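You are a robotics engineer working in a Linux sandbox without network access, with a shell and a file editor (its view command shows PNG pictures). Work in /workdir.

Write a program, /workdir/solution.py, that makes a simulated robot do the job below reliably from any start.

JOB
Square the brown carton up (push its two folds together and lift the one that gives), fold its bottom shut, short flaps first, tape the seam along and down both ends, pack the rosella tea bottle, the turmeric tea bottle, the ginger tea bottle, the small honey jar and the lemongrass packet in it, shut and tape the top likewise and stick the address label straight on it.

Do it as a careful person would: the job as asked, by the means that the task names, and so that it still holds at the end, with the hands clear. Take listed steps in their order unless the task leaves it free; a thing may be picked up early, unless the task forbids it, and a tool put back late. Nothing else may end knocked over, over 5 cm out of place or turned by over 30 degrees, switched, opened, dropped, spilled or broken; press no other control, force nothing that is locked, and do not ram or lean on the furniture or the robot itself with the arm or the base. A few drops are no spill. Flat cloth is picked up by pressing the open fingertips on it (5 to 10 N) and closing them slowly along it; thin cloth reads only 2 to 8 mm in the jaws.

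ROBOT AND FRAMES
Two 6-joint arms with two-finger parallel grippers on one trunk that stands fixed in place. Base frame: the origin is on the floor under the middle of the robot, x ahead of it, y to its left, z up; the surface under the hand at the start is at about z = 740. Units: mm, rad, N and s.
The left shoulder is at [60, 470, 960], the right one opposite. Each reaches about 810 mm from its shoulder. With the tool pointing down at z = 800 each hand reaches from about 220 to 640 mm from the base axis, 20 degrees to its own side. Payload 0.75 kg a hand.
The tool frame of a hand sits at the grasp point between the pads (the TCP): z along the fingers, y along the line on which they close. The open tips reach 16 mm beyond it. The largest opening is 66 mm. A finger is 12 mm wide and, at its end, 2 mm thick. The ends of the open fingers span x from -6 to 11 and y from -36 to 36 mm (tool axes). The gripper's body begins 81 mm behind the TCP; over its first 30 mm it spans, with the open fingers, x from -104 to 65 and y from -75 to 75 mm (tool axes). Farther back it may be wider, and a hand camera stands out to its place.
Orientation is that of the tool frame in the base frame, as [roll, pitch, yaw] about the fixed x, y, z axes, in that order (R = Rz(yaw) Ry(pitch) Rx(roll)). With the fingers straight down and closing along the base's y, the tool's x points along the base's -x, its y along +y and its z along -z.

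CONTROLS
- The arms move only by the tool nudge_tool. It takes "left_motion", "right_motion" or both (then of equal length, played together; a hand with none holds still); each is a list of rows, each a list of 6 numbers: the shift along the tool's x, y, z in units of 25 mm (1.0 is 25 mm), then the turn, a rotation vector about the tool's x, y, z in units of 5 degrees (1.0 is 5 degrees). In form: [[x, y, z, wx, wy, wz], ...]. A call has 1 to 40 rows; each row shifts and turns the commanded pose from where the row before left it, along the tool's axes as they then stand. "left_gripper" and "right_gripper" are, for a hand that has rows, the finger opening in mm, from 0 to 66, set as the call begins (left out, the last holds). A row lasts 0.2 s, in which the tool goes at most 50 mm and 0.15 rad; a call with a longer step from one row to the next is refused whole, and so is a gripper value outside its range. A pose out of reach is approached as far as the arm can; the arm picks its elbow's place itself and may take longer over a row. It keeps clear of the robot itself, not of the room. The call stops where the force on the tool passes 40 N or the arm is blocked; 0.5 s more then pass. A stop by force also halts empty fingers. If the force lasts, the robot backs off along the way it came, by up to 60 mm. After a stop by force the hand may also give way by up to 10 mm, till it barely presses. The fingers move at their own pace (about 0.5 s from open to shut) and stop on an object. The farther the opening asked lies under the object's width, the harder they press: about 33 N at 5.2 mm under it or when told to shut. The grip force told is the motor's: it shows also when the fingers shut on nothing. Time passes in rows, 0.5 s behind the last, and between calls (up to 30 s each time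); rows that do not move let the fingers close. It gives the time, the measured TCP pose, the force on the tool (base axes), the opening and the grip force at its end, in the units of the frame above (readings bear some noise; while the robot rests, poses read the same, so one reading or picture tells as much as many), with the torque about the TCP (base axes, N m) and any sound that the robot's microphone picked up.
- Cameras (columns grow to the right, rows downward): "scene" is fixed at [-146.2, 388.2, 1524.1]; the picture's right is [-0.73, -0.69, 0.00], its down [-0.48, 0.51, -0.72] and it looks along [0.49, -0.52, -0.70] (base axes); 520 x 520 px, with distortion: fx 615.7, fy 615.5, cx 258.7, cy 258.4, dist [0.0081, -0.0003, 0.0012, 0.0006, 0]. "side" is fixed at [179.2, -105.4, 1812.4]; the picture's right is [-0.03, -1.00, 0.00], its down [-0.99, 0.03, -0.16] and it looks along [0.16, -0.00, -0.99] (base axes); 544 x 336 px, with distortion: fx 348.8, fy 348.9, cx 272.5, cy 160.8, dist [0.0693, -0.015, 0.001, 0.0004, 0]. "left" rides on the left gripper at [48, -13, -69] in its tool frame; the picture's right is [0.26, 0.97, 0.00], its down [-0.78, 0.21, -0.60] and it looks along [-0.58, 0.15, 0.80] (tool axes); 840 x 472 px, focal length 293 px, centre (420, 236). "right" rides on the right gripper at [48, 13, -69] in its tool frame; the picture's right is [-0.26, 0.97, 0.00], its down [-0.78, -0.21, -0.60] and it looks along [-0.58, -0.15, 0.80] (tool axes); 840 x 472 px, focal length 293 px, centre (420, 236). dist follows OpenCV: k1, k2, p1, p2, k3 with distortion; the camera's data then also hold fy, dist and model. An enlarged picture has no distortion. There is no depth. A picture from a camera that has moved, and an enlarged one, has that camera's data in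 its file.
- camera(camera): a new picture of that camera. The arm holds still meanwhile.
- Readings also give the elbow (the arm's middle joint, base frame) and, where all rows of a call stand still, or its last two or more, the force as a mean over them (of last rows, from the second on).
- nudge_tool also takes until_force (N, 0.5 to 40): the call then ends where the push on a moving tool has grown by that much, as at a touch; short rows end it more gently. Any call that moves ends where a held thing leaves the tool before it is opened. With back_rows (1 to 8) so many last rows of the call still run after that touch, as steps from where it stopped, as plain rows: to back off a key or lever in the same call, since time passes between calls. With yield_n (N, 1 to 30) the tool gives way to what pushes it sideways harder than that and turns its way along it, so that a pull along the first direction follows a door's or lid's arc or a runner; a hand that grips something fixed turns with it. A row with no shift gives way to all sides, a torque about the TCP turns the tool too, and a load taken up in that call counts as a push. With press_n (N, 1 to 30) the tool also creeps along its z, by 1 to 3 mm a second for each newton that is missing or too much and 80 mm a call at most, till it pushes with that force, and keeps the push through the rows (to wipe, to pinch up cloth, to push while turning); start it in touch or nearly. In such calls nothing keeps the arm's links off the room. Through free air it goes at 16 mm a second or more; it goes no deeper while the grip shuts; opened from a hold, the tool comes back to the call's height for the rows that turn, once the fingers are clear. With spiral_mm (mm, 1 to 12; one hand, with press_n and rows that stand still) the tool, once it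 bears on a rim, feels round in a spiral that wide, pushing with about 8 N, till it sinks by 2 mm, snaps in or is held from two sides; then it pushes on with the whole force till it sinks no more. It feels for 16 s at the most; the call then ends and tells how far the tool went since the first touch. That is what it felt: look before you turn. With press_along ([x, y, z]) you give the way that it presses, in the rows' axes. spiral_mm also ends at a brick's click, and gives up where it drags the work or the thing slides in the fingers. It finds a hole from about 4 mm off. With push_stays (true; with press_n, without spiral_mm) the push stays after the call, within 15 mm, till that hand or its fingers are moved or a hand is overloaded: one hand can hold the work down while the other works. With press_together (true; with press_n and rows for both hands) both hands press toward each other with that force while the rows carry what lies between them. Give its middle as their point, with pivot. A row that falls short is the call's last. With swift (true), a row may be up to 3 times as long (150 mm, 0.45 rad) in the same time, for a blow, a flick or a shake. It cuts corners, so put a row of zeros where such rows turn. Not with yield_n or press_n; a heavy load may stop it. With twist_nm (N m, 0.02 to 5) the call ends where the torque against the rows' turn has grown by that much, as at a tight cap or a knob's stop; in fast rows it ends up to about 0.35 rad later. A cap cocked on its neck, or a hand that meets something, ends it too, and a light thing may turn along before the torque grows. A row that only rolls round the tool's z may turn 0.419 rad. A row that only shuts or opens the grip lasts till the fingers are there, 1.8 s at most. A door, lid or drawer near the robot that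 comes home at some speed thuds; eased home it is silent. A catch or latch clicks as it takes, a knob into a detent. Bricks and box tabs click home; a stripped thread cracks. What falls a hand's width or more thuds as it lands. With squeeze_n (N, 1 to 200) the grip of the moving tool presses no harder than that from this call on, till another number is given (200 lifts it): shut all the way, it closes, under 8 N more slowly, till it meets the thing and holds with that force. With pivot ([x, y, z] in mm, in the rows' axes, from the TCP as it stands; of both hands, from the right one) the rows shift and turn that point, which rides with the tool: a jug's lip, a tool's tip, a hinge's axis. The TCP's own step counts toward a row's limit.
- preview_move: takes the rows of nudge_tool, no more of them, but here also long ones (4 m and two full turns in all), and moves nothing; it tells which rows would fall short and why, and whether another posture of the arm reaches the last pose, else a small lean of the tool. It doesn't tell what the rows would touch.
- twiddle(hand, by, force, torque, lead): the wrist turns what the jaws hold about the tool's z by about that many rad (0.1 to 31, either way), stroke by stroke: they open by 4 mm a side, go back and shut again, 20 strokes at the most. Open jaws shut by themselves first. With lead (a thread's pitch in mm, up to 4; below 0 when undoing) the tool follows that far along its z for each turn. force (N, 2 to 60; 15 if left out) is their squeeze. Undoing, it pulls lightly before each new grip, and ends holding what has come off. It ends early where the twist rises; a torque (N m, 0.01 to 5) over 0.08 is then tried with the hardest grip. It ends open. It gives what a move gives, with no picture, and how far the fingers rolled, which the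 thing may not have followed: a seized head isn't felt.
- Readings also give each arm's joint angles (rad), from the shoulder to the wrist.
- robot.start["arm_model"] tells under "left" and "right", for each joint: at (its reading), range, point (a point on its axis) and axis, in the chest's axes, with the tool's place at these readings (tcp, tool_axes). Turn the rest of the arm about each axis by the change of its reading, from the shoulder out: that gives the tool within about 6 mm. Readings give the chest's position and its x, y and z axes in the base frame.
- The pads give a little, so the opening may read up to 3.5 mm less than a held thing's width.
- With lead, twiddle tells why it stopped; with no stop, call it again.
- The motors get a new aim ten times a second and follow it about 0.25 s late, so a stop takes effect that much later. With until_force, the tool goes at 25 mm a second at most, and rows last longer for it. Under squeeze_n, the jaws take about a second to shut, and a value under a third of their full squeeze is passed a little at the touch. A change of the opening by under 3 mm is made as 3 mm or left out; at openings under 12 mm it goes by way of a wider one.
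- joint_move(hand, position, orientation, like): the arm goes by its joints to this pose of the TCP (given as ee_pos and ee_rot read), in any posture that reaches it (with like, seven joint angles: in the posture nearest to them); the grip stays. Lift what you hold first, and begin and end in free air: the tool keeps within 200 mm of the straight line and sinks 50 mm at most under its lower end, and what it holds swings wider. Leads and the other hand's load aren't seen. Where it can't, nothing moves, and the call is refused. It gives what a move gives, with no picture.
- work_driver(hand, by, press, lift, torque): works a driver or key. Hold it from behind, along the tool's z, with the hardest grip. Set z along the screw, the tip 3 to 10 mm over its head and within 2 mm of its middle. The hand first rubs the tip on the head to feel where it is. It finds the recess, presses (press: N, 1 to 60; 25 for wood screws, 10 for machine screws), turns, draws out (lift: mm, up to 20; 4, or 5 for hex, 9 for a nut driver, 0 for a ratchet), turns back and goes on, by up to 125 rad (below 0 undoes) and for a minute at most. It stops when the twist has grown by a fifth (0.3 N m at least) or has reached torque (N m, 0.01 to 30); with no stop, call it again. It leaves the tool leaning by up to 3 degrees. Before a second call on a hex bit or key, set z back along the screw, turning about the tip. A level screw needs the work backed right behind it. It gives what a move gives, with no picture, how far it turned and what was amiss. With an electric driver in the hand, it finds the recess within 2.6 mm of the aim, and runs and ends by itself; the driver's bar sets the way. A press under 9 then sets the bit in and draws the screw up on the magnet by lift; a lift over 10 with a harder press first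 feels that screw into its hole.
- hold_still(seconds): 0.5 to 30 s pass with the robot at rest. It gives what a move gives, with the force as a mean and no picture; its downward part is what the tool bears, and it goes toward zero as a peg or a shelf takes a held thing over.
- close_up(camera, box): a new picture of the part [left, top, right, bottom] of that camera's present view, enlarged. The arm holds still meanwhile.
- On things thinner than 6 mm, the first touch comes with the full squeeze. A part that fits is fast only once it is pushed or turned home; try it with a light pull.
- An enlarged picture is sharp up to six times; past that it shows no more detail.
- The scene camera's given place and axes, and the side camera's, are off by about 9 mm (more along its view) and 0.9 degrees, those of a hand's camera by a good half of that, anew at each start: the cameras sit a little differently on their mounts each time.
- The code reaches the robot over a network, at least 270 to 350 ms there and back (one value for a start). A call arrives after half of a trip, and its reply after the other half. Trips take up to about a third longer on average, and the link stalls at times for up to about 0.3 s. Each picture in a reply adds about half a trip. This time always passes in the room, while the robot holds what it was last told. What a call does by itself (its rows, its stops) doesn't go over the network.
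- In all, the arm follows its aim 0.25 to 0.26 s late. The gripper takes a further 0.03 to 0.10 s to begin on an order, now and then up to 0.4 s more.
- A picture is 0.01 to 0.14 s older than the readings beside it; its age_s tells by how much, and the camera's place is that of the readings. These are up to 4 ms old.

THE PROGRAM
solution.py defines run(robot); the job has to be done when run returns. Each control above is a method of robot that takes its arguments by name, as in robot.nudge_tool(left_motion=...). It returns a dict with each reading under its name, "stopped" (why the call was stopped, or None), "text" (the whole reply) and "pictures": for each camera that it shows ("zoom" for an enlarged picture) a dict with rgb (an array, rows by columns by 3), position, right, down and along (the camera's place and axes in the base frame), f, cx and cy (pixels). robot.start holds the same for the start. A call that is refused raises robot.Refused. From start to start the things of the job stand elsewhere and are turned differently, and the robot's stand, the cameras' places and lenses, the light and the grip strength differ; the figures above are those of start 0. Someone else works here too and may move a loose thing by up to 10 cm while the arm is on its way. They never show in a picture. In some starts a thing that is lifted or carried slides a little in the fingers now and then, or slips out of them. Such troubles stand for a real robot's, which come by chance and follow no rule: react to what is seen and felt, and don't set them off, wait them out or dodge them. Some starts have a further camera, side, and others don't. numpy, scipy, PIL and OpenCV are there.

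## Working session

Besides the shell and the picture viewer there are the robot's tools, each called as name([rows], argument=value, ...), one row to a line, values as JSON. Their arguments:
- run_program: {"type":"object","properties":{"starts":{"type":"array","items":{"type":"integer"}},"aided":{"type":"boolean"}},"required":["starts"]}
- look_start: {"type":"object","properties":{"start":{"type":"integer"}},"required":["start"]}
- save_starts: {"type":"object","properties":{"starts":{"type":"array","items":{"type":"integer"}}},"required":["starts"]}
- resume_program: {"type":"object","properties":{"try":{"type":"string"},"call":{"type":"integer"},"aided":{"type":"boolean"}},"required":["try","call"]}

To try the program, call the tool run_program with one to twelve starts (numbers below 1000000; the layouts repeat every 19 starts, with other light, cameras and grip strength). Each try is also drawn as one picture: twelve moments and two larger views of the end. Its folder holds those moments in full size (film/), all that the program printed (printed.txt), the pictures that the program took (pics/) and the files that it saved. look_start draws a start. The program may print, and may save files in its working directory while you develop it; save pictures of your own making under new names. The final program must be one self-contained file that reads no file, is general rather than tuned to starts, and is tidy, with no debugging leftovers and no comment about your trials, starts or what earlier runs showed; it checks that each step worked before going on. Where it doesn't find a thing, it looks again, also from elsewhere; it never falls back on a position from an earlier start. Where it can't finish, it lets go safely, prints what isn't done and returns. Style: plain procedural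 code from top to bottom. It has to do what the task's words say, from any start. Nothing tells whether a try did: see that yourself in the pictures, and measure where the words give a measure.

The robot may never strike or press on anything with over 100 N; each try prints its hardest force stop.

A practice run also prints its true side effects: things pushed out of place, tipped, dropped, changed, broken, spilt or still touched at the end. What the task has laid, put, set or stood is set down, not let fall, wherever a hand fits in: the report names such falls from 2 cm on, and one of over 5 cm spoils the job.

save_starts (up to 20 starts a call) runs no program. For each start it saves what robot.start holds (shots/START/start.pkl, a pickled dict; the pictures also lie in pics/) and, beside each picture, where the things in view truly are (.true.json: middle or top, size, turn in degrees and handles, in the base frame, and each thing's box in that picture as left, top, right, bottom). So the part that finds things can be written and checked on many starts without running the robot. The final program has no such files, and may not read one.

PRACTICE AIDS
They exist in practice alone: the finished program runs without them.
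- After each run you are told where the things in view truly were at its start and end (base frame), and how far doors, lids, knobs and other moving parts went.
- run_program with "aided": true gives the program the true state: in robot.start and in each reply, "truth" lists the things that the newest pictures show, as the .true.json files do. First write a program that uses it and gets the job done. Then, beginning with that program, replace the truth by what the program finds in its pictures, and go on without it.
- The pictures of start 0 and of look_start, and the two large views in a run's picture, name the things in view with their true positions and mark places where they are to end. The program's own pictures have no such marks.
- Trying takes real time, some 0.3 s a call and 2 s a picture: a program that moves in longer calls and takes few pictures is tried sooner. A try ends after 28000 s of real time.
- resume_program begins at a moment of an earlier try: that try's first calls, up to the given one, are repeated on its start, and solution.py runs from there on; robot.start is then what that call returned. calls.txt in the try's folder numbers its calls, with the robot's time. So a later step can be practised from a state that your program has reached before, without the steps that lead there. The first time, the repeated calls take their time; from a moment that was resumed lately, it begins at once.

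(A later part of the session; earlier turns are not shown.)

```bash
cd /workdir/dev; ./lg 082 13 6 | cut -c1-200 | grep -v "^ C=\|^fold" | head -150
```

```text
## 082_start13
== 6 packing 491 971
carton 0.48 #511 (370,-163,66) shear 5 flaps [-41 -34 2 1] | off [50.2 139.1 5.5] yaw -1.6 th 87 [-34.0, -36.5, 0.0, -0.0]
berth jar 9 [31. -47. -130.5]
spots 0 0
transfer left bottle 1 0 (355,101,-0) -> 0 (335,355,-0) lift 90 lean 0
last look bottle 0.83 [-0.3 0.6] 0.0
took bottle 1 #524 t=1028 |l [354 102 847] e=[-1 0 0] F=[2 -2 4] g=28.6
held bottle 1 [-0.4 -0.9 -0.8] 0.45
 held off: before [-0.1 0.1 -0.5] after [-0.1 0.1 -0.5] tilt 1 0.3 0.3
set 1 #537 t=1049 |l [335 354 848] e=[0 1 2] F=[1 -1 6] g=28.6
berth jar 9 [31. -47. -130.5]
spots 30 5
transfer left jar 0 (547,226,-0) -> 0 (335,95,-0) lift 135 lean 0
last look jar 0.83 [2.1 -1.4] 0.0
took jar #557 t=1081 |l [547 224 796] e=[-2 2 -2] F=[-4 2 1] g=48.1
held jar [-1.6 -1.3 -2.5] 0.64
 held off: before [-0.5 0.9 0.6] after [-0.5 0.9 0.6] tilt 0 0.3 0.3
set -1 #571 t=1104 |l [333 97 795] e=[0 2 1] F=[0 0 11] g=48.1
 GOODS OFF small [334. 98. 772.] tilt 0 off 3
berth jar 9 [31. -47. -130.5]
pack jar (334,99,19)
last look jar 0.74 [5.8 -3.1] 0.0
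took jar #592 t=1138 |r [339 94 792] e=[0 -2 -6] F=[-2 -4 1] g=48.6
held jar [-3.9 -7.8 1.8] 0.73 SLID
 held off: before [-4.5 2.5 1.7] after [1.9 2.5 -0.3] tilt 1 0.6 3.7
set 1 #606 t=1165 |r [432 -149 799] e=[0 2 3] F=[0 1 6] g=48.6
carton 0.50 #619 (370,-162,68) shear 2 flaps [-41 -34 2 1] | off [51.2 140. 5.5] yaw 0.1 th 87 [-34.0, -36.5, 0.0, -0.0]
inside jar 0.52 [28.4 -47.4]
 true [30.9 -48.1 -98.] tilt 0
berth packet 8.5 [26. 49. -128.]
spots 10 14
transfer left packet 0 (339,237,116) -> 0 (335,95,44) lift 30 lean 0
last look packet 0.8 [-0.1 -0.1] 1.0
took packet #631 t=1206 |l [337 237 793] e=[-2 0 -1] F=[-1 1 3] g=43.9
held packet [-1.4 1.1 -3.9] 0.61
 held off: before [-0.4 1.6 0.8] after [-0.4 1.6 0.8] tilt 1 0.2 0.2
set -1 #641 t=1219 |l [334 97 792] e=[0 0 1] F=[-2 4 6] g=43.9
berth packet 8.5 [26. 49. -128.]
pack packet (334,95,44)
last look packet 0.83 [1. 0.1] 0.3
took packet #663 t=1254 |r [336 94 788] e=[0 -3 -6] F=[-1 -4 2] g=44.2
held packet [-2.8 -1.9 -0.7] 0.68
 held off: before [1.5 -0.6 0.3] after [1.5 -0.6 0.3] tilt 12 12.1 12.1
set -1 #678 t=1281 |r [345 -121 796] e=[-1 0 1] F=[2 1 4] g=44.2
carton 0.50 #690 (370,-162,68) shear 2 flaps [-41 -34 2 1] | off [51.2 140. 5.5] yaw 0.3 th 87 [-34.0, -36.5, 0.0, -0.0]
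inside jar 0.51 [28.7 -47.3]
 true [30.7 -48.2 -98.] tilt 0
inside packet 0.81 [24.3 44.4]
 true [27.9 45.4 -101.] tilt 0
berth bottle 1 2.7 [51. -4. -134.]
spots 20 30
transfer left bottle 1 0 (440,104,-0) -> 0 (335,80,-0) lift 30 lean 0
last look bottle 0.85 [-0.3 0.3] 0.0
took bottle 1 #705 t=1323 |l [441 104 846] e=[1 1 -1] F=[2 -2 4] g=29.1
held bottle 1 [-2.8 -2. 7.4] 0.48
 held off: before [1.9 -0.1 0.7] after [1.9 -0.1 0.7] tilt 0 0.1 0.1
set -0 #715 t=1337 |l [336 79 846] e=[0 0 1] F=[0 0 6] g=29.1
berth bottle 1 2.7 [51. -4. -134.]
pack bottle 1 (336,80,63)
last look bottle 0.8 [0.2 0.5] 0.0
took bottle 1 #735 t=1368 |r [335 81 844] e=[-1 1 -3] F=[-1 -3 5] g=34.6
took bottle 1 #738 t=1375 |r [337 82 856] e=[1 1 4] F=[0 1 0] g=29.1
held bottle 1 [0.4 -1.1 2.3] 0.74
 held off: before [0.4 1.9 1.2] after [0.4 1.9 1.2] tilt 1 0.5 0.5
set -2 #752 t=1400 |r [393 -114 858] e=[0 1 0] F=[0 0 4] g=29.1
carton 0.49 #765 (370,-161,68) shear 2 flaps [-41 -34 2 1] | off [50.9 140.2 5.5] yaw 0.1 th 87 [-34.0, -36.5, 0.0, -0.0]
inside jar 0.5 [28.7 -47.3]
 true [30.8 -48.3 -98.] tilt 0
inside packet 0.79 [24.7 44.]
 true [27.7 45.3 -101.] tilt 0
inside bottle 1 0.85 [47.6 -2.3]
 true [51.1 -2.4 -79.] tilt 0
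berth bottle 2 6.3 [-0. -4. -134.]
spots 0 0
transfer left bottle 3 0 (336,355,-0) -> 0 (590,355,-0) lift 30 lean 0
last look bottle 0.82 [0.3 -0.5] 0.0
took bottle 3 #777 t=1439 |l [336 356 846] e=[0 1 -1] F=[2 -2 5] g=29.1
held bottle 3 [-0.5 0.2 1.1] 0.61
 held off: before [1.4 0.2 -0.1] after [1.4 0.2 -0.1] tilt 1 0.6 0.6
set 0 #787 t=1454 |l [590 357 846] e=[0 1 2] F=[-4 1 7] g=29.1
berth bottle 2 6.3 [-0. -4. -134.]
spots 0 0
transfer left bottle 3 0 (590,357,-0) -> 0 (590,355,-0) lift 30 lean 0
last look bottle 0.83 [-0.1 -1.2] 0.0
took bottle 3 #807 t=1486 |l [588 357 844] e=[-2 1 -3] F=[1 1 2] g=28.6
held bottle 3 [-0.3 -0.3 5.] 0.58
 held off: before [0.3 0.3 0.1] after [0.3 0.3 0.1] tilt 1 0.3 0.3
set -0 #817 t=1499 |l [589 358 844] e=[0 2 1] F=[0 0 6] g=28.6
berth bottle 2 6.3 [-0. -4. -134.]
spots 0 0
transfer left bottle 3 0 (589,358,-0) -> 0 (590,355,-0) lift 30 lean 0
last look bottle 0.83 [-0.2 -0.9] 0.0
took bottle 3 #837 t=1531 |l [588 358 845] e=[-1 1 -2] F=[-6 1 2] g=28.6
held bottle 3 [-0.1 0.2 5.2] 0.6
 held off: before [0.7 -0.4 0.2] after [0.7 -0.4 0.2] tilt 0 0.2 0.2
set -0 #848 t=1545 |l [589 355 845] e=[-1 1 1] F=[-3 1 6] g=28.6
berth bottle 2 6.3 [-0. -4. -134.]
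spots 0 0
transfer left bottle 3 0 (589,356,-0) -> 0 (590,355,-0) lift 30 lean 0
last look bottle 0.83 [-0.2 -0.6] 0.0
took bottle 3 #868 t=1577 |l [589 355 846] e=[0 0 -1] F=[-4 0 2] g=28.6
held bottle 3 [0.2 0.7 4.5] 0.6
 held off: before [0.6 -1. -0.4] after [0.6 -1. -0.4] tilt 0 0.1 0.1
set -0 #878 t=1590 |l [590 355 846] e=[0 0 1] F=[4 -1 8] g=28.6
berth bottle 2 6.3 [-0. -4. -134.]
spots 0 0
transfer left bottle 3 0 (589,356,-0) -> 0 (590,355,-0) lift 30 lean 0
last look bottle 0.83 [0. -0.7] 0.0
took bottle 3 #898 t=1622 |l [589 356 847] e=[-1 1 0] F=[-6 2 2] g=28.6
held bottle 3 [-0.2 0.1 4.4] 0.61
 held off: before [0.7 -0.3 -0.2] after [0.7 -0.3 -0.2] tilt 1 0.1 0.1
set -0 #908 t=1635 |l [590 356 847] e=[0 1 1] F=[3 -1 7] g=28.6
berth bottle 2 6.3 [-0. -4. -134.]
spots 0 0
transfer left bottle 3 0 (589,357,-0) -> 0 (590,355,-0) lift 30 lean 0
last look bottle 0.83 [0.6 -1.1] 0.0
took bottle 3 #928 t=1667 |l [590 356 847] e=[0 0 0] F=[2 0 8] g=28.6
held bottle 3 [0. 0.6 4.1] 0.61
 held off: before [0.3 -0.4 -0.] after [0.3 -0.4 -0.] tilt 0 0.2 0.2
set 0 #939 t=1681 |l [591 355 847] e=[-1 2 2] F=[-3 1 7] g=28.6
berth bottle 2 6.3 [-0. -4. -134.]
spots 0 0
transfer left bottle 3 0 (590,357,-0) -> 0 (590,355,-0) lift 30 lean 0
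last look bottle 0.83 [0. -0.8] 0.0
took bottle 3 #959 t=1713 |l [589 356 845] e=[-2 0 -2] F=[-6 1 4] g=28.6
held bottle 3 [-0.6 -0.2 0.1] 0.61
 held off: before [-0.2 -0.4 0.6] after [-0.2 -0.4 0.6] tilt 0 0.2 0.2
set -0 #969 t=1726 |l [588 356 845] e=[0 1 1] F=[2 -1 7] g=28.6
berth bottle 2 6.3 [-0. -4. -134.]
spots 0 0
transfer left bottle 3 0 (589,357,-0) -> 0 (590,355,-0) lift 30 lean 0
last look bottle 0.84 [-0.2 -0.9] 0.0
took bottle 3 #989 t=1758 |l [588 357 843] e=[-1 1 -4] F=[2 0 2] g=28.1
held bottle 3 [-0.5 0.9 5.1] 0.58
 held off: before [1.7 -0.1 0.4] after [1.7 -0.1 0.4] tilt 0 0.2 0.2
set -0 #999 t=1771 |l [588 357 843] e=[-1 1 1] F=[4 -1 7] g=28.1
berth bottle 2 6.3 [-0. -4. -134.]
spots 0 0
transfer left bottle 3 0 (590,358,-0) -> 0 (590,355,-0) lift 30 lean 0
last look bottle 0.84 [0. -0.9] 0.0
took bottle 3 #1019 t=1804 |l [588 357 843] e=[-2 1 -4] F=[-8 2 1] g=28.1
held bottle 3 [-0.2 -0.7 4.8] 0.6
 held off: before [-0.1 -0.6 0.4] after [-0.1 -0.6 0.4] tilt 0 0.3 0.3
set 0 #1029 t=1817 |l [588 356 843] e=[0 0 2] F=[-2 -1 6] g=28.1
berth bottle 2 6.3 [-0. -4. -134.]
spots 0 0
transfer left bottle 3 0 (589,357,-0) -> 0 (590,355,-0) lift 30 lean 0
last look bottle 0.84 [-0.2 -0.5] 0.0
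took bottle 3 #1049 t=1849 |l [588 357 846] e=[0 0 -1] F=[6 -1 8] g=28.6
```

```bash
cd /workdir/dev; cat s5.py; ./lg 082 18 5 | cut -c1-220
```

```text
# Where a good goes in the rim's frame (x, y, floor), and the hand's headings, lean and tilt there (degrees).
BERTHS = {
    "jar": (31, -47, -130.5, (-30, -45), 27, 0),
    "packet": (26, 49, -128, (0,), 20, 12),
    "bottle 1": (49, 0, -134, (0, -15, 15), 18, 0),
    "bottle 2": (0, 0, -134, (-30, -45, -15), 6, 0),
    "bottle 3": (-49, 0, -134, (180, 165, 195), 18, 0),
}


def roll_pose(C, turn, back=0):
    """The right hand's open fingertips astride the axis about which the carton is turned over."""
    angle = -rad(turn + 40)
    return C @ tip_at([-78.5 - back, 0, 0], Rx(angle) @ Ry(rad(12) * math.cos(angle)) @ axes(X, Z), (2, 0, 15))


def clamp(stations, back=0, squeeze=8, **options):
    """Take both hands, with the carton between them, through stations (frame on its axis, turn)."""
    push = stations[-1][0][:3, 0] * squeeze
    move([pivot_pose(C, back) for C, _ in stations], [roll_pose(C, turn, back) for C, turn in stations], push={"left": -push, "right": push}, **options)
    width = (at(tool("left"), (2, 0, 15)) - at(tool("right"), (2, 0, 15))) @ stations[-1][0][:3, 0]
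    st(f"clamp {stations[-1][1]} width {width:.0f}"); spy()  #D
    if squeeze and not 145 < width < 172:
        raise Trouble("the carton is not between the hands")


def roll_over():
    """Lift the carton between both hands, roll it half round and set it on its bottom at the work place."""
    C, high, low = raised(G["carton"]["B"], -92), raised(G["work"], 185), raised(G["work"], 96)
    go("right", raised(roll_pose(C, 0, 18), 80), 66, True)
    go("left", raised(pivot_pose(C, 40), 100), 0)
    clamp([(C, 0)], 14, 0, step=15)
    clamp([(C, 0)], 1, 0, step=6)
    clamp([(C, 0)], rest=4)
    clamp([(raised(C, 30), 0), (high, 0)], step=12)
    for turn in (0, 60, 120):
        clamp([(high, turn + more) for more in range(10, 61, 10)], turn=0.08)
    clamp([(raised(low, 18), 180)], step=15)
    clamp([(low, 180)], step=5)
    clamp([(low, 180)], 0, 0, rest=3)
    clamp([(low, 180)], 20, 0, step=8)
    clamp([(raised(low, 180), 180)], 35, 0)


def turn_over():
    for _ in range(3):
        try:
            roll_over()
            place_carton(B=raised(G["work"], STILTS))
        except Trouble as why:
            note("TROUBLE", why)  #D
            withdraw(*SIDES)
        rest("left")
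        before = dict(G["carton"])
        if tape_shares(views_from_above((1, -1), 85))[0] < 0.4:
            place_carton(B=raised(before["B"], UPRIGHT - STILTS), shear=-before["shear"], flaps=[0, 0, 0, 0], depth=UPRIGHT)
            return look_at_carton(20, 20)
        look_at_carton(25)
    raise Trouble("the carton does not turn over")


def berth_for(name):
    """The frame in the carton, near its berth, in which a good and the hand that sets it down have the most room."""
    x, y, floor, headings, lean, tilt = BERTHS[name]
    B, good, best = G["carton"]["B"], kind_of(name), (-2000, None)
    solids, D = obstacles(name, "table", "inside"), pose([0, 0, good["height"] - good["depth"]], down(0, rad(lean)))
    body = np.array([(0, 0, z, good["radius"]) for z in (25, 45, 65)]) if name.startswith("bottle") else None
    later = [solid(B @ pose(BERTHS[n][:3]), (0, 0), (0, 0), (0, 90), 20) for n in G["goods"] if n != name]
    for heading in headings:
        for dx, dy, _ in grid((-6, 7), (-12, 13), 0, 2).reshape(-1, 3) if body is not None else [(0, 0, 0)]:
            S = B @ pose([x + dx, y + dy, floor], Rx(rad(tilt)) @ Rz(rad(heading)))
            room = 9 if body is None else distance(carried(S, body), solids + later) - 0.3 * abs(dx) - 0.1 * abs(dy)
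            if room > best[0]:
                hand = room_for("right", [raised(S @ D, h) for h in (0, 30, 60, 90)], width_of(name) + 10, solids)
                best = max(best, (min(room, hand), S), key=lambda b: b[0])
    note("berth", name, round(best[0], 1), at(inv(B), best[1][:3, 3]))  #D
    return best[1], D


def packing_plan(name, T, S, D):
    """The right hand's grip on a good that stands in frame T and its free way up and over the berth S; None if there is none."""
    solids, width, lean = obstacles(name, "table"), width_of(name), BERTHS[name][4]
    top, load = G["carton"]["B"][2, 3] + 88, carried(inv(D), good_balls(name))
    over = raised(S @ D, top - S[2, 3])
    for P in grips("right", name, (lean,), T)[:6]:
        for more in (0, 8, 16, 24):
            up = raised(P @ pose([0, 0, 0], Ry(rad(-more))), top - TABLE)
            path = between("right", raised(P, 60), up, 4) + between("right", up, over, 14)[1:]
            if room_for("right", path, width, solids, load) > 6:
                return P, path
    return None


def hand_over_spots(name, S, D):
    """Free spots from which the right hand can pack a good, even if that comes to stand a little off."""
    middle, present = at(G["carton"]["B"], [190, 110, 0]), G["goods"][name][:3, 3]
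    spots = free_spots(name, (215, 480), (-10, 140), lambda p: 0.5 * np.linalg.norm((p - middle)[:2]) + 30 * (np.linalg.norm(p - present) < 16))
    if name == "packet":
        spots = [pose(T[:3, 3], Rz(bearing("right", T[:3, 3]) + rad(turn))) for T in spots[::5] for turn in (0, 20, -20)]
    sure, tight = [], []
    for T in spots if name == "packet" else spots[::5]:
        if len(sure) < 40 and packing_plan(name, T, S, D):
            found = sure if all(packing_plan(name, shifted(T, d), S, D) for d in ([6, 9, 0], [-6, -6, 0])) else tight
            found += [pose(T[:3, 3], Rz(rad(turn)) @ T[:3, :3]) for turn in ((0, 180) if name == "packet" else (0, -45, 45, -90, 90))]
    return sure, tight


def rename(a, b):
    """Swap the names of two bottles."""
    A, B = G["goods"][a], G["goods"][b]
    stand_good(a, B)
    stand_good(b, A)


def pack_good(name):
    """One step toward packing a good: it is put in, brought to the right hand, or what hinders that is stood aside."""
    S, D = berth_for(name)
    alike = [n for n in G["goods"] if n.split()[0] == name.split()[0]]
    rename(name, min(alike, key=lambda n: G["goods"][n][1, 3] - 1000 * bool(grips("left", n) or grips("right", n, (BERTHS[name][4],)))))
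    plan = packing_plan(name, G["goods"][name], S, D)
    if plan:
        rest("left")
        P, path = plan
        G["goods"][name] = pose(G["goods"][name][:3, 3], P[:3, :3] @ D[:3, :3].T)
        note("pack", name, show_frame(G["goods"][name]))  #D
        inward = -0.3 * BERTHS[name][0] * G["carton"]["B"][:3, 0]
        carry("right", name, P, path, S, 66 if name == "packet" else width_of(name) + 9, inward)
        stand_good(name, pose(S[:3, 3], Rz(heading_of(S))))
        G["packed"][name] = G["goods"].pop(name)
        if name in look_inside():
            print(f"The {name.split()[0]} was let go in the carton but is not seen standing there.")
        return
    first = first_to_move(name)
    if first == name:
        sure, tight = hand_over_spots(name, S, D)
        plan = transfer_plan(name, sure) or transfer_plan(name, tight)
        note("spots", len(sure), len(tight))  #D
        if plan:
            return transfer(name, plan)
        first = first_to_move(min(G["goods"], key=lambda n: np.linalg.norm(G["goods"][n][:3, 3] - [300, 60, TABLE]) + 1000 * (n == name)))
    stand_aside(first, (190, 390), lambda p: -0.1 * np.linalg.norm(p - G["goods"][name][:3, 3]))


def look_inside():
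    """Measure the carton and the goods in it; returns the names of those that are not seen where they were put."""
    before, unseen = G["carton"]["B"], []
    views, B = look_at_carton(10, out=60)[:2], G["carton"]["B"]
    for name, T in G["packed"].items():
        T, kind = B @ inv(before) @ T, name.split()[0]
        spots = spots_of(views, kind, *(T[:2, 3:] + [-70, 71]), 3, T[2, 3])
        score, seen = next(((s, S) for s, S in spots if np.linalg.norm((S - T)[:2, 3]) < 25), (0, T))
        seen = pose([*seen[:2, 3], T[2, 3]], seen[:3, :3])
        stand_good(name, pinned(views, kind, seen)[0] if score > 0.33 else T)
        G["packed"][name] = G["goods"].pop(name)
        note("inside", name, round(score, 2), at(inv(B), G["packed"][name][:3, 3])[:2]); audit_packed(name, G["packed"][name])  #D
        unseen += [name] * int(score < 0.17)
    return unseen


def pack():
    """Spread the long flaps and pack the goods, the low ones first."""
    centre_carton()
    for peak in (76, 84):
        if max(G["carton"]["flaps"][:2]) > -22:
            spread_flaps(peak)
            rest("left")
            look_at_carton(12, 25)
    for _ in range(25):
        if not G["goods"]:
            return
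        look_for_goods()
        make_room()
        try:
            pack_good(min(G["goods"], key=list(BERTHS).index))
        except Trouble as why:
            note("TROUBLE", why)  #D
            withdraw(*[hand for hand in SIDES if tool(hand)[2, 3] < 960])
            look_inside()
    raise Trouble("the goods cannot all be packed")
## 082_start18
== 5 turning it over 512 1002
clamp 0 width 188 #521 t=1025 |l [390 -56 873] e=[0 2 -3] F=[-5 7 3] g=0.0 |r [316 -256 854] e=[-2 -1 -1] F=[-1 -2 6] g=65.8
 C=[325 -224 881] -21.9/90 bb=90 fb=90 lb=94 lw=87 rb=95
clamp 0 width 164 #522 t=1027 |l [387 -69 874] e=[1 2 -2] F=[-5 8 2] g=0.0 |r [321 -245 854] e=[-2 -2 -2] F=[-5 -3 -6] g=65.8
 C=[326 -224 881] -21.9/90 bb=90 fb=90 lb=94 lw=87 rb=95
clamp 0 width 162 #523 t=1029 |l [390 -69 874] e=[5 3 -2] F=[-2 15 2] g=0.0 |r [323 -243 854] e=[0 -1 -2] F=[-9 -9 -6] g=66.0
 C=[327 -223 881] -20.9/90 bb=90 fb=90 lb=94 rb=95 rw=87
clamp 0 width 163 #524 t=1031 |l [390 -72 945] e=[6 5 -1] F=[5 7 -6] g=0.0 |r [321 -246 924] e=[1 0 -1] F=[1 -6 -5] g=66.0
 C=[326 -224 952] -22.9/92 bb=90 fb=90 lb=94 lw=87 rb=95
clamp 60 width 163 #525 t=1036 |l [388 -73 945] e=[4 4 0] F=[6 7 -5] g=0.0 |r [321 -248 924] e=[-1 0 -2] F=[-8 -10 -7] g=66.0
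 C=[304 -215 934] -29.9/90 bb=90 fb=90 lb=94 rb=95 rw=87
clamp 120 width 162 #526 t=1040 |l [389 -74 949] e=[5 3 4] F=[6 6 -3] g=0.0 |r [323 -247 926] e=[1 -1 -3] F=[2 -10 -7] g=66.0
 C=[310 -218 904] 161.1/88 bb=90 fb=90 rb=94 rw=87
clamp 180 width 162 #527 t=1045 |l [389 -74 949] e=[5 3 4] F=[4 7 -4] g=0.0 |r [320 -247 927] e=[3 -2 -2] F=[-2 -9 3] g=66.0
 C=[336 -231 896] 159.1/90 bb=90 fb=90 rb=94 rw=87
clamp 180 width 162 #528 t=1047 |l [388 -74 874] e=[4 3 -1] F=[5 7 2] g=0.0 |r [316 -246 856] e=[-2 -1 -2] F=[-7 -8 3] g=66.0
 C=[331 -231 825] 157.1/92 bb=90 fb=90 rb=94 rw=87
clamp 180 width 162 #529 t=1048 |l [387 -74 856] e=[4 3 0] F=[5 6 3] g=0.0 |r [316 -245 838] e=[-1 0 -1] F=[-5 -10 6] g=66.0
 C=[331 -230 807] 158.1/90 bb=90 fb=90 lb=94 rb=94 rw=87
clamp 180 width 162 #530 t=1050 |l [387 -73 854] e=[3 3 -2] F=[0 1 2] g=0.0 |r [316 -246 838] e=[-1 0 -1] F=[-3 -2 6] g=65.8
 C=[331 -230 807] 158.1/90 bb=90 fb=90 lb=92 rb=93 rw=87
clamp 180 width 195 #531 t=1052 |l [392 -58 857] e=[0 0 0] F=[7 -9 -5] g=0.0 |r [314 -263 838] e=[3 1 -1] F=[3 2 2] g=65.8
 C=[331 -230 807] 158.1/90 bb=90 fb=90 lw=87 rw=87
clamp 180 width 227 #532 t=1054 |l [396 -44 1037] e=[-1 0 1] F=[0 -2 -4] g=0.0 |r [305 -278 1018] e=[0 -1 -2] F=[0 0 -5] g=65.8
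 C=[331 -230 807] 158.1/90 fb=90 lw=87 rw=87
taped [0.52, 0.0, 0.0]
carton 0.56 #552 (355,-158,68) shear 3 flaps [90 90 90 90] | off [-0.8 -0.3 74.5] yaw 0.3 th 87 [90.4, None, 91.2, 93.2]
clamp 0 width 188 #560 t=1102 |l [388 -60 872] e=[-1 2 -4] F=[-5 6 3] g=0.0 |r [314 -259 855] e=[-2 -1 -1] F=[-3 -1 5] g=65.8
 C=[331 -230 807] 158.1/90 bb=90 fb=90 rw=87
clamp 0 width 164 #561 t=1103 |l [385 -72 874] e=[1 2 -1] F=[-4 7 2] g=0.0 |r [318 -248 854] e=[-2 -2 -2] F=[-3 -2 -3] g=65.6
 C=[332 -230 807] 159.1/90 bb=90 fb=90 rw=87
clamp 0 width 162 #562 t=1105 |l [387 -73 875] e=[4 2 -1] F=[2 10 2] g=0.0 |r [320 -247 855] e=[-1 -2 -1] F=[-6 -9 0] g=66.0
 C=[333 -230 808] 158.1/90 bb=90 fb=90 rw=87
clamp 0 width 163 #563 t=1107 |l [389 -73 945] e=[5 4 -1] F=[6 7 -5] g=0.0 |r [321 -248 924] e=[1 -1 -1] F=[0 -8 -9] g=66.0
 C=[335 -232 878] 157.1/91 bb=90 fb=90 rw=87
clamp 60 width 162 #564 t=1112 |l [387 -74 946] e=[3 3 0] F=[6 8 0] g=0.0 |r [320 -249 924] e=[-2 -1 -2] F=[-7 -9 -2] g=65.8
 C=[365 -249 904] 151.1/90 bb=90 fb=90 lw=87
clamp 120 width 163 #565 t=1116 |l [387 -74 949] e=[3 3 3] F=[4 6 -3] g=0.0 |r [325 -251 926] e=[3 -4 -3] F=[3 -10 -8] g=65.8
 C=[365 -253 948] -8.9/79 bb=90 fb=90 lw=87
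clamp 180 width 164 #566 t=1120 |l [387 -74 948] e=[3 3 2] F=[3 10 -5] g=0.0 |r [327 -252 929] e=[9 -7 1] F=[-1 -12 3] g=66.0
 C=[332 -242 972] -13.9/78 bb=90 fb=90 lw=87 rw=87
clamp 180 width 164 #567 t=1122 |l [385 -74 871] e=[2 3 -4] F=[5 9 2] g=0.0 |r [321 -251 857] e=[4 -6 0] F=[-5 -10 5] g=66.0
 C=[325 -239 899] -14.9/80 bb=90 fb=90 lw=87 rw=87
clamp 180 width 163 #568 t=1124 |l [385 -74 854] e=[2 2 -3] F=[5 8 3] g=0.0 |r [322 -251 839] e=[5 -6 -1] F=[-4 -12 6] g=66.0
 C=[326 -240 882] -14.9/79 bb=90 fb=90 lw=87 rw=87
clamp 180 width 165 #569 t=1126 |l [387 -72 851] e=[3 4 -5] F=[2 1 2] g=0.0 |r [321 -249 838] e=[3 -4 -1] F=[-1 -3 4] g=66.0
 C=[325 -237 881] -15.9/80 bb=90 fb=90 lw=87 rw=87
clamp 180 width 196 #570 t=1127 |l [391 -58 856] e=[0 0 0] F=[6 -9 -6] g=0.0 |r [313 -264 839] e=[3 0 -1] F=[2 1 1] g=65.8
 C=[326 -224 881] -16.9/90 bb=90 fb=90 lb=91 rb=93 rw=87
clamp 180 width 228 #571 t=1130 |l [397 -44 1039] e=[0 1 2] F=[3 -4 -4] g=0.0 |r [304 -278 1017] e=[0 0 -3] F=[-1 0 -5] g=65.8
 C=[326 -224 881] -16.9/90 bb=90 fb=90 lb=91 lw=87 rb=93 rw=87
taped [1.0, 0.0, 0.0]
carton 0.45 #591 (350,-153,73) shear -2 flaps [90 90 90 90] | off [-1.5 -1.6 0.5] yaw 0.2 th 87 [90.3, 90.2, 91.1, 92.8]
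clamp 0 width 187 #599 t=1177 |l [374 -53 875] e=[-1 1 -1] F=[-4 6 4] g=0.0 |r [317 -257 854] e=[-2 -1 -1] F=[-1 -1 4] g=65.8
 C=[326 -224 881] -16.9/90 bb=90 fb=90 lb=91 lw=87 rb=93
clamp 0 width 163 #600 t=1178 |l [372 -64 875] e=[1 2 -1] F=[-4 8 3] g=0.0 |r [320 -245 854] e=[-2 -1 -2] F=[-4 -4 -4] g=65.6
 C=[327 -225 881] -15.9/90 bb=90 fb=90 lb=91 lw=87 rb=93
clamp 0 width 162 #601 t=1180 |l [375 -65 874] e=[4 3 -2] F=[0 14 2] g=0.0 |r [322 -244 854] e=[-1 -1 -2] F=[-7 -10 -6] g=65.8
 C=[328 -224 882] -15.9/90 bb=90 fb=90 lb=91 lw=87 rb=93
clamp 0 width 163 #602 t=1182 |l [389 -73 944] e=[5 4 -2] F=[-3 17 -1] g=0.0 |r [321 -248 924] e=[2 -1 -2] F=[0 -9 -9] g=65.8
 C=[330 -227 951] -22.9/91 bb=90 fb=90 lb=91 lw=87 rb=93
clamp 60 width 163 #603 t=1187 |l [388 -73 943] e=[4 4 -3] F=[-1 14 1] g=0.0 |r [320 -247 923] e=[-3 0 -2] F=[-7 -7 -5] g=66.0
 C=[304 -215 936] -29.9/90 bb=90 fb=90 lb=91 rb=93 rw=87
clamp 120 width 163 #604 t=1191 |l [388 -73 943] e=[5 4 -3] F=[-2 14 1] g=0.0 |r [323 -248 927] e=[1 -1 -2] F=[1 -9 -8] g=66.0
 C=[308 -219 907] 158.1/90 bb=90 fb=90 rb=93 rw=87
clamp 180 width 163 #605 t=1196 |l [389 -73 943] e=[5 4 -3] F=[-1 14 1] g=0.0 |r [319 -246 927] e=[1 0 -1] F=[-1 -8 2] g=66.0
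 C=[332 -230 896] 157.1/92 bb=90 fb=90 lw=87 rw=87
clamp 180 width 162 #606 t=1198 |l [387 -73 874] e=[3 3 -1] F=[5 6 4] g=0.0 |r [315 -245 856] e=[-3 0 -2] F=[-6 -9 4] g=66.0
 C=[327 -229 825] 157.1/92 bb=90 fb=90 lw=87 rw=87
clamp 180 width 162 #607 t=1200 |l [387 -73 856] e=[3 4 -1] F=[2 9 2] g=0.0 |r [316 -245 838] e=[-2 0 -2] F=[-4 -9 6] g=66.0
 C=[328 -228 807] 158.1/90 bb=90 fb=90 lb=91 lw=87 rw=87
clamp 180 width 162 #608 t=1201 |l [387 -73 854] e=[3 4 -2] F=[-1 2 4] g=0.0 |r [316 -245 838] e=[-1 0 -2] F=[-4 -2 2] g=66.0
 C=[329 -229 807] 158.1/90 bb=90 fb=90 lb=91 lw=87 rw=87
clamp 180 width 196 #609 t=1203 |l [392 -57 857] e=[1 1 0] F=[8 -8 -5] g=0.0 |r [313 -263 838] e=[3 1 -2] F=[4 1 3] g=65.8
 C=[329 -229 807] 158.1/90 bb=90 fb=90 lb=91 lw=87
clamp 180 width 227 #610 t=1205 |l [395 -44 1037] e=[-2 0 0] F=[2 -2 -4] g=0.0 |r [303 -277 1017] e=[-1 0 -2] F=[0 -1 -4] g=65.8
 C=[329 -229 807] 158.1/90 fb=90 lw=87 rw=87
taped [0.67, 0.0, 0.0]
carton 0.55 #630 (353,-157,68) shear 3 flaps [90 90 90 90] | off [-1. -0.5 74.5] yaw 0.3 th 87 [90.3, None, 91.1, 92.1]
FAILED the carton does not turn over None
CRASH ['raise Trouble("the carton does not turn over")', '<run_path>.Trouble: the carton does not turn over'] None
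END 630 1234 MB 469
```

```bash
cd /workdir/dev; cat s1.py
```

```text
TOUR = {
    "left": [
        (0.68, -0.02, 1.79, 0, 1.37, 0.16), (1.12, 0.3, 0.87, 0.07, 2.04, 0.69), (-0.26, 0.4, 1.69, 0.63, 1.96, -0.51),
        (1.22, 0.1, 0.98, -0.69, 1.53, -2.04), (1.07, 0.07, 2.42, -1.96, 0.99, 0.02), (0.84, 0.75, 0.78, -0.29, 1.87, -1.54),
        (0.96, 0.26, 1.87, -0.58, 0.39, -1.32), (0.68, -0.45, 2.53, 0.41, 0.43, -1.86), (-0.51, -0.35, 2.54, 1.03, 0.96, -2.21),
        (-0.51, 0.25, 2.14, 0.76, 1.8, -2.19), (-0.28, 0.46, 1.74, 1.08, 1.59, -1.65), (0.39, -0.24, 2.44, 1.7, 1.16, -0.75),
        (0.98, 0.13, 2.01, 0.9, 0.49, 0.06), (0.55, -0.77, 2.46, 1.4, 0.55, 0.25), (0.8, 0.26, 2.02, 1.68, 0.51, -0.47),
        (-0.59, -0.4, 2.54, 1.09, 1.65, 0.91), (-0.28, -0.21, 2.68, 1.83, 0.6, 1.63), (1.17, -0.15, 1.43, -0.42, 1.12, 2.44),
        (0.42, 0.66, 0.68, 1.16, 1.83, 1.59)],
    "right": [
        (0.68, -0.02, 1.79, 0, 1.37, 0.16), (1.2, 0.17, 1, -0.45, 1.93, 0.12), (1.07, 0.03, 2.05, -1.82, 0.54, -1.25),
        (1.22, 0.36, 1.58, -0.69, 1.35, -0.95), (-0.3, 0.47, 1.44, 0.62, 1.98, -1.09), (-0.54, -0.68, 2.5, 0.55, 0.89, -1.82),
        (-0.34, -0.64, 1.97, 0.75, 1.42, -2.53), (1.16, 0.24, 0.83, -0.76, 1.53, -1.84), (1.16, 0.46, 0.74, -1.01, 1.97, -1.91),
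        (-0.8, -0.09, 2.57, 1, 1.52, -0.68), (-0.7, -0.08, 2.64, 1.38, 1.49, -0.31), (-0.7, -0.48, 2.26, 1.06, 1.76, 0.57),
        (0.61, 0.37, 1.85, 1.62, 0.62, 0.03), (0.68, -0.51, 2.28, 1.46, 0.35, 0.96), (-0.7, -0.2, 2.5, 0.9, 1.15, 2.37),
        (0.83, -0.58, 2.36, 0.04, 0.78, 1.68), (0.85, 0.11, 2.09, -0.89, 0.34, 2.59), (0.51, -0.62, 2.02, 0.69, 0.76, 1.08),
        (0.09, 0.36, 0.77, 1.4, 1.92, 1.84)],
}
LOOKOUTS = [("left", pose([330, 130, 1080], down(rad(-50), rad(-10)))), ("right", pose([330, -170, 1130], down(rad(50), rad(10)))),
            ("left", pose([400, 300, 1040], down(rad(-20), rad(-15)))), ("right", pose([400, -600, 1020], down(rad(80), rad(-10))))]


def views_of(point, radius, hands=SHOULDER):
    return [close_view(camera, point, radius) for camera in G["fixed"]] + [picture(hand) for hand in hands]


def calibrate():
    """Show the hands' cameras the table from many postures and correct the arms' readings by them."""
    furnish(175, 560)
    G["room"]["unknown"] = [solid(np.eye(4), (0, 900), (-900, 600), (TABLE, 870))]
    for hand in SHOULDER if tool("left")[1, 3] < -tool("right")[1, 3] else ("right", "left"):
        go(hand, fk(hand, TOUR[hand][0])[0], 66)
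    views = []
    for stop in zip(*TOUR.values()):
        move(*[between(hand, G["aim"][hand], fk(hand, q)[0], 30)[1:] for hand, q in zip(TOUR, stop)], step=36, turn=0.12)
        views += [picture(hand) for hand in SHOULDER]
    go(*LOOKOUTS[-1])
    views.append(picture("right"))
    rest()
    for camera in ("scene", "side"):
        try:
            views.append(picture(camera))
            G["fixed"][camera] = views[-1]
        except Trouble:
            pass
    views += views_of([650, -200, 850], 300) + views_of([400, 50, 770], 300, ()) + views_of([380, -400, 750], 300, ())
    agreeing = adjust(views)
    note("calibrated", agreeing, G["base"][2], {h: np.degrees(z).round(1) for h, z in G["zero"].items()})  #D
    if agreeing < 300:
        raise Trouble("the cameras' pictures do not agree")
    for hand in SHOULDER:
        G["aim"][hand], G["cmd"][hand] = tool(hand), shifted(G["cmd"][hand], G["base"])
    learn_wood(views)
    find_table(views)
    return views


def sought(finder, what, views):
    """What a finder makes of the views; where it finds nothing, the hands look from elsewhere too."""
    for hand, lookout in LOOKOUTS + [(None, None)]:
        found = finder(views)
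        keep(what, views)  #D
        if found is not None:
            rest()
            return found
        if hand:
            rest(*[h for h in SHOULDER if h != hand])
            go(hand, lookout, 66)
            views = views + [picture(hand)]
    raise Trouble(f"the {what} cannot be seen")


def survey():
    views = calibrate()
    G["goods"] = dict.fromkeys(["jar", "packet", "bottle 1", "bottle 2", "bottle 3"])
    G["gun"], G["label"] = sought(find_gun, "tape gun", views), sought(find_label, "label", views)
    sought(find_flat, "flat carton", views)
    look_for_goods()
    del G["room"]["unknown"]
    G["work"] = pose([max(355, G["table"]["near"] + 105), -160, TABLE], Rz(rad(68)))
    fit_frame()  #D


def look_for_goods():
    rest()
    sought(find_goods, "goods", views_of([400, 80, 790], 330))
    audit_goods()  #D


def good_balls(name):
    """Balls that cover a good, in its own frame."""
    good = kind_of(name)
    r = good["radius"] or 27
    return np.array([(x, 0, z, r) for x in (-good["half"][0] / 2, good["half"][0] / 2) for z in np.linspace(r - 4, good["height"] - r, 4)])


def width_of(name):
    return kind_of(name)["widths"][attitude_of(G["goods"][name])]


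def opening_for(name):
    return min(66, width_of(name) + 18)


def grip_options(hand, name, T, leans):
    """Headings, leans and the point for a grip on a standing good's top, or on a fallen one's middle from the end that is to rise."""
    good, k = kind_of(name), attitude_of(T)
    if k == 0:
        headings = heading_of(T) + np.array([0, math.pi]) if name == "packet" else bearing(hand, T[:3, 3]) + np.radians(np.arange(-120, 121, 15))
        return [(heading, lean) for heading in headings for lean in leans or (0, 12, 24, 36, 48)], at(T, [0, 0, good["height"] - good["depth"]])
    x, y, _ = T[:3, :3] @ attitudes(name)[k - 1][2, :3]
    options = [(math.atan2(-side * y, -side * x), side * lean) for side in (1, -1) for lean in leans or (45, 55, 35)]
    return options, np.maximum(middle_of(name, T) + 2 * Z, [-math.inf, -math.inf, TABLE + 27])


def grips(hand, name, leans=None, T=None, without=()):
    """Poses in which the hand can take a good, the best first."""
    T, solids, found = G["goods"][name] if T is None else T, obstacles(name, *without), []
    options, point = grip_options(hand, name, T, leans)
    for heading, lean in options:
        P = pose(point, down(heading, rad(lean)))
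        room = room_for(hand, [raised(P, h) for h in (0, 20, 45, 80)], opening_for(name), solids)
        if room > 4:
            found.append((abs(wrapped(heading - bearing(hand, point))) * 2 + abs(lean) / 8 - min(room, 18), P))
    return [P for _, P in sorted(found, key=lambda f: f[0])]


def last_look(hand, kind, T):
    """The frame of the good that is believed to be in frame T under the hand, by its outline and by its colour."""
    views = views_of(middle_of(kind, T), 110, [hand]) if attitude_of(T) else [picture(hand)]
    best, edges = pinned(views, kind, T, 7)
    sure = edges > (0.4 if attitude_of(T) else 0.62)
    if edges < 0.74 and not attitude_of(T):
        colour, S = spots_of(views, kind, *(T[:2, 3:] + [-64, 64]), 1)[0]
        turn = deg(wrapped(heading_of(S) - heading_of(T), math.pi)) * (kind == "packet")
        other, better = pinned(views, kind, nudged(T, [*(S - T)[:2, 3], turn]))
        best = other if better > edges else best
        sure = sure or (colour > 0.3 and np.linalg.norm((best - S)[:2, 3]) < 15)
        note("   looks", round(colour, 2), round(better, 2))  #D
    note("last look", kind, round(edges, 2), (best - T)[:2, 3], round(deg(turn_between(best, T)), 1)); keep("last " + kind, views)  #D
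    if not sure:
        raise Trouble(f"the {kind} is not where it was")
    return best


def take(hand, name, P):
    """Close on a good after a last look at it; returns the hand's pose in the good's frame."""
    T, kind = G["goods"][name], name.split()[0]
    above = 2 * middle_of(name, T)[2] - TABLE + 26 - P[2, 3]
    go(hand, raised(P, 80), opening_for(name))
    for limit in (18, 7):
        offset, seen = settle(hand, raised(P, above), (1, 1, 0), 1.5), last_look(hand, kind, T)
        change = max(np.linalg.norm(middle_of(name, seen) - middle_of(name, T)), deg(turn_between(seen, T)))
        T, P = seen, seen @ inv(T) @ P
        if change > limit or room_for(hand, [P], opening_for(name), obstacles(name)) < -3:
            raise Trouble(f"the {kind} is not where it was")
        if change < 7:
            break
    mv(hand, raised(shifted(P, offset), above - 6), step=6)
    for height in (0, 5):
        mv(hand, raised(shifted(P, offset), height), step=6)
        rel(hand, [0, 0, 0], grip=0, rest=9, squeeze_n=kind_of(name)["squeeze"])
        st("took " + name, [hand])  #D
        if holds(hand, name):
            return inv(T) @ tool(hand)
        set_grip(hand, opening_for(name))
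    raise Trouble(f"the {kind} is not in the jaws")


def holds(hand, name):
    return -6 < gap(hand) - width_of(name) < 3


def gauge_good(hand, name, D):
    """The hand's pose in the frame of the good that it carries: D, unless the good is clearly seen to have slid."""
    if not holds(hand, name):
        raise Trouble(f"the {name.split()[0]} slipped from the jaws")
    if attitude_of(G["goods"][name]):
        return D
    T, good = tool(hand) @ inv(D), kind_of(name)
    views = views_of(middle_of(name, T), 110, [hand])
    keep("held " + name, views); KEPT[-1]["T"] = T  #D

    def hanging(x):
        return T @ pose(D[:3, 3] + unit(np.cross(D[:3, 1], Z)) * x[1] + Z * x[2], rotv(D[:3, 1], rad(x[0]))) @ pose(-D[:3, 3])

    def outline(x):
        return [at(hanging(x), part) for part in [good["top"], *good["body"]]]

    x, score = fit(views, outline, (9, 8, 9))
    slid = score > fit(views, outline, (1, 1.5, 1.5))[1] + 0.115
    note("held", name, x, round(score, 2), "SLID" * int(slid)); audit_held(name, T, hanging(x * slid))  #D
    return inv(hanging(x)) @ tool(hand) if slid else D


def set_down(hand, Q, opening, aside=(0, 0, 0), highest=26):
    """Lower what the hand holds till it stands, open gently and rise off it; above a rim's height it keeps aside."""
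    Q = shifted(Q, settle(hand, pose([*(Q[:3, 3] + aside)[:2], G["aim"][hand][2, 3] - 6], Q[:3, :3]), (1, 1, 0), 1.5))
    for height, step in ((122, 12), (116, 4), (55, 12), (38, 8), (24, 8), (16, 4), (8, 4), (-1.5, 3)):
        if G["aim"][hand][2, 3] > Q[2, 3] + height:
            mv(hand, shifted(raised(Q, height), np.multiply(aside, height > 120)), step=step)
            if (tool(hand) - Q)[2, 3] > height + (4.5 if height < 24 else 11):
                break
    height, width = (tool(hand) - Q)[2, 3], gap(hand)
    st(f"set {height:.0f}", [hand])  #D
    if height > highest:
        raise Trouble("something is in the way of setting down")
    mv(hand, raised(Q, height - 2), grip=0, rest=4, squeeze_n=3)
    set_grip(hand, min(66, width + 5))
    set_grip(hand, opening)
    mv(hand, raised(Q, height + 40), step=8)


def carry(hand, name, P, path, spot, opening, aside=(0, 0, 0)):
    """Take a good in pose P, carry it along a path and stand it on a spot; if that fails, it is put back."""
    T, D = G["goods"][name], take(hand, name, P)
    try:
        mv(hand, path[0], step=10)
        mv(hand, path[1:], step=15)
        set_down(hand, spot @ gauge_good(hand, name, D), opening, aside)
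    except Trouble:
        st("trouble", [hand]); audit_goods(True)  #D
        nearest = int(np.argmin([np.linalg.norm((C - tool(hand))[:3, 3] * [1, 1, 0.3]) for C in path]))
        mv(hand, path[nearest::-1], step=12)
        if gap(hand) > 15:
            set_down(hand, T @ gauge_good(hand, name, D), opening_for(name), highest=math.inf)
        raise
    rel(hand, [0, 0, max(80, (path[-1] - spot @ D)[2, 3] - kind_of(name)["height"]) - 40], step=12)


def carry_path(hand, name, P, spot):
    """The lowest free way on which a good, held in pose P, gets over a spot; None if there is none."""
    T, solids, width = G["goods"][name], obstacles(name, "table"), width_of(name)
    Q, load = spot @ inv(T) @ P, carried(inv(P) @ T, good_balls(name))
    if room_for(hand, [raised(Q, h) for h in (0, 20, 45, 80)], opening_for(name), obstacles(name)) < 6:
        return None
    need = min(15, room_for(hand, [P], width, solids, load) - 2, room_for(hand, [Q], width, solids, load) - 2)
    for lift in (30, 90, 135):
        path = between(hand, raised(P, lift), raised(Q, lift), 12)
        if (room_for(hand, [raised(P, lift / 2)] + path + [raised(Q, lift / 2)], width, solids, load) > need
                and room_for(hand, path, width, G["room"]["table"], load) > 10):
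            return path
    return None


def transfer_plan(name, spots, hand="left", leans=None):
    """The hand, its grip, its way and the first of the spots that it can take a good to; None if there is none."""
    for P in grips(hand, name, leans)[:12]:
        for spot in spots:
            path = carry_path(hand, name, P, spot)
            if path:
                return hand, P, path, spot
    return None


def transfer(name, plan):
    if plan is None:
        raise Trouble(f"no way is free for the {name.split()[0]}")
    hand, P, path, spot = plan
    note("transfer", hand, name, attitude_of(G["goods"][name]), show_frame(G["goods"][name]), "->", attitude_of(spot), show_frame(spot), "lift", round(path[0][2, 3] - P[2, 3]), "lean", round(deg(math.acos(-P[2, 2]))))  #D
    rest(*[other for other in SHOULDER if other != hand])
    carry(hand, name, P, path, spot, opening_for(name))
    stand_good(name, spot)
    audit_goods(True)  #D


def free_places(name, xs, ys, cost, busy, radius):
    """Places on the table, the cheapest first, that are that far from the other things and from the busy balls."""
    solids, found = obstacles(name, "table"), []
    points = grid(xs, ys, TABLE, 15).reshape(-1, 3)
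    for p in points[on_table(points, max(45, radius))]:
        room = distance(np.array([(*p[:2], TABLE + z, radius) for z in (25, 55, 85)]), solids)
        column = solid(pose(p), (0, 0), (0, 0), (0, kind_of(name)["height"] - 0.65 * radius), radius)
        if room > 15 and (len(busy) == 0 or distance(busy, [column]) > 22):
            found.append((cost(p) - min(room, 50), p))
    return [p for _, p in sorted(found, key=lambda f: f[0])]


def free_spots(name, xs, ys, cost, busy=()):
    """Frames in which a standing good can be stood at the best free places."""
    places_ = free_places(name, xs, ys, cost, busy, 44 if name == "packet" else 25)[:40]
    return [pose(p, Rz(rad(turn)) @ G["goods"][name][:3, :3]) for p in places_ for turn in (0, 45, -45, 90, -90)]


def righting_plan(name, busy):
    """A transfer that tips a fallen good back up, or else one that lays it where a hand gets at it for that."""
    T, k = G["goods"][name], attitude_of(G["goods"][name])
    for A, leans, radius in ((attitudes(name)[k - 1], None, 46), (attitudes(name)[k], (0, 20, -20, 40, -40, 55, -55), 60)):
        places_ = free_places(name, (200, 600), (0, 390), lambda p: 0.08 * np.linalg.norm(p - T[:3, 3]), busy, radius)
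        spots = [pose(p, Rz(rad(yaw))) @ A for p in places_[::1 + len(places_) // 16] for yaw in range(0, 360, 30)]
        spots = [S for S in spots if not attitude_of(S) or len(grips("left", name, T=S)) > 1]
        plan = transfer_plan(name, spots, "left", leans) or transfer_plan(name, spots, "right", leans)
        if plan:
            return plan
    return None


def stand_aside(name, ys, cost, busy=()):
    fallen = attitude_of(G["goods"][name])
    transfer(name, righting_plan(name, busy) if fallen else transfer_plan(name, free_spots(name, (200, 600), ys, cost, busy)))


def first_to_move(name):
    """The good itself if a hand gets at it, else the one that keeps the left hand from it."""
    near = sorted(G["goods"], key=lambda n: np.linalg.norm(G["goods"][n][:3, 3] - G["goods"][name][:3, 3]))
    free = [n for n in near if (righting_plan(n, ()) if attitude_of(G["goods"][n]) else grips("left", n))]
    return next((n for n in free if n == name or grips("left", name, without=[n])), (free + near)[0])


def make_room(busy=(), margin=14):
    """Stand fallen goods up, and those that are in the way of the coming moves aside."""
    for _ in range(16):
        names = [n for n, T in G["goods"].items() if attitude_of(T) or (len(busy) and distance(busy, G["room"][n]) < margin)]
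        if not names:
            return
        wanted = max(names, key=lambda n: G["goods"][n][1, 3] + 1000 * bool(grips("left", n)))
        name, start = first_to_move(wanted), G["goods"][wanted][:3, 3]
        try:
            stand_aside(name, (60, 390), lambda p: (0.08 if name == wanted else -0.08) * np.linalg.norm(p - start), busy)
            if len(names) > 1:
                continue
        except Trouble as why:
            note("TROUBLE", why)  #D
            withdraw(*[hand for hand in SHOULDER if tool(hand)[2, 3] < 960])
        look_for_goods()
    raise Trouble("the goods cannot be stood aside")
```

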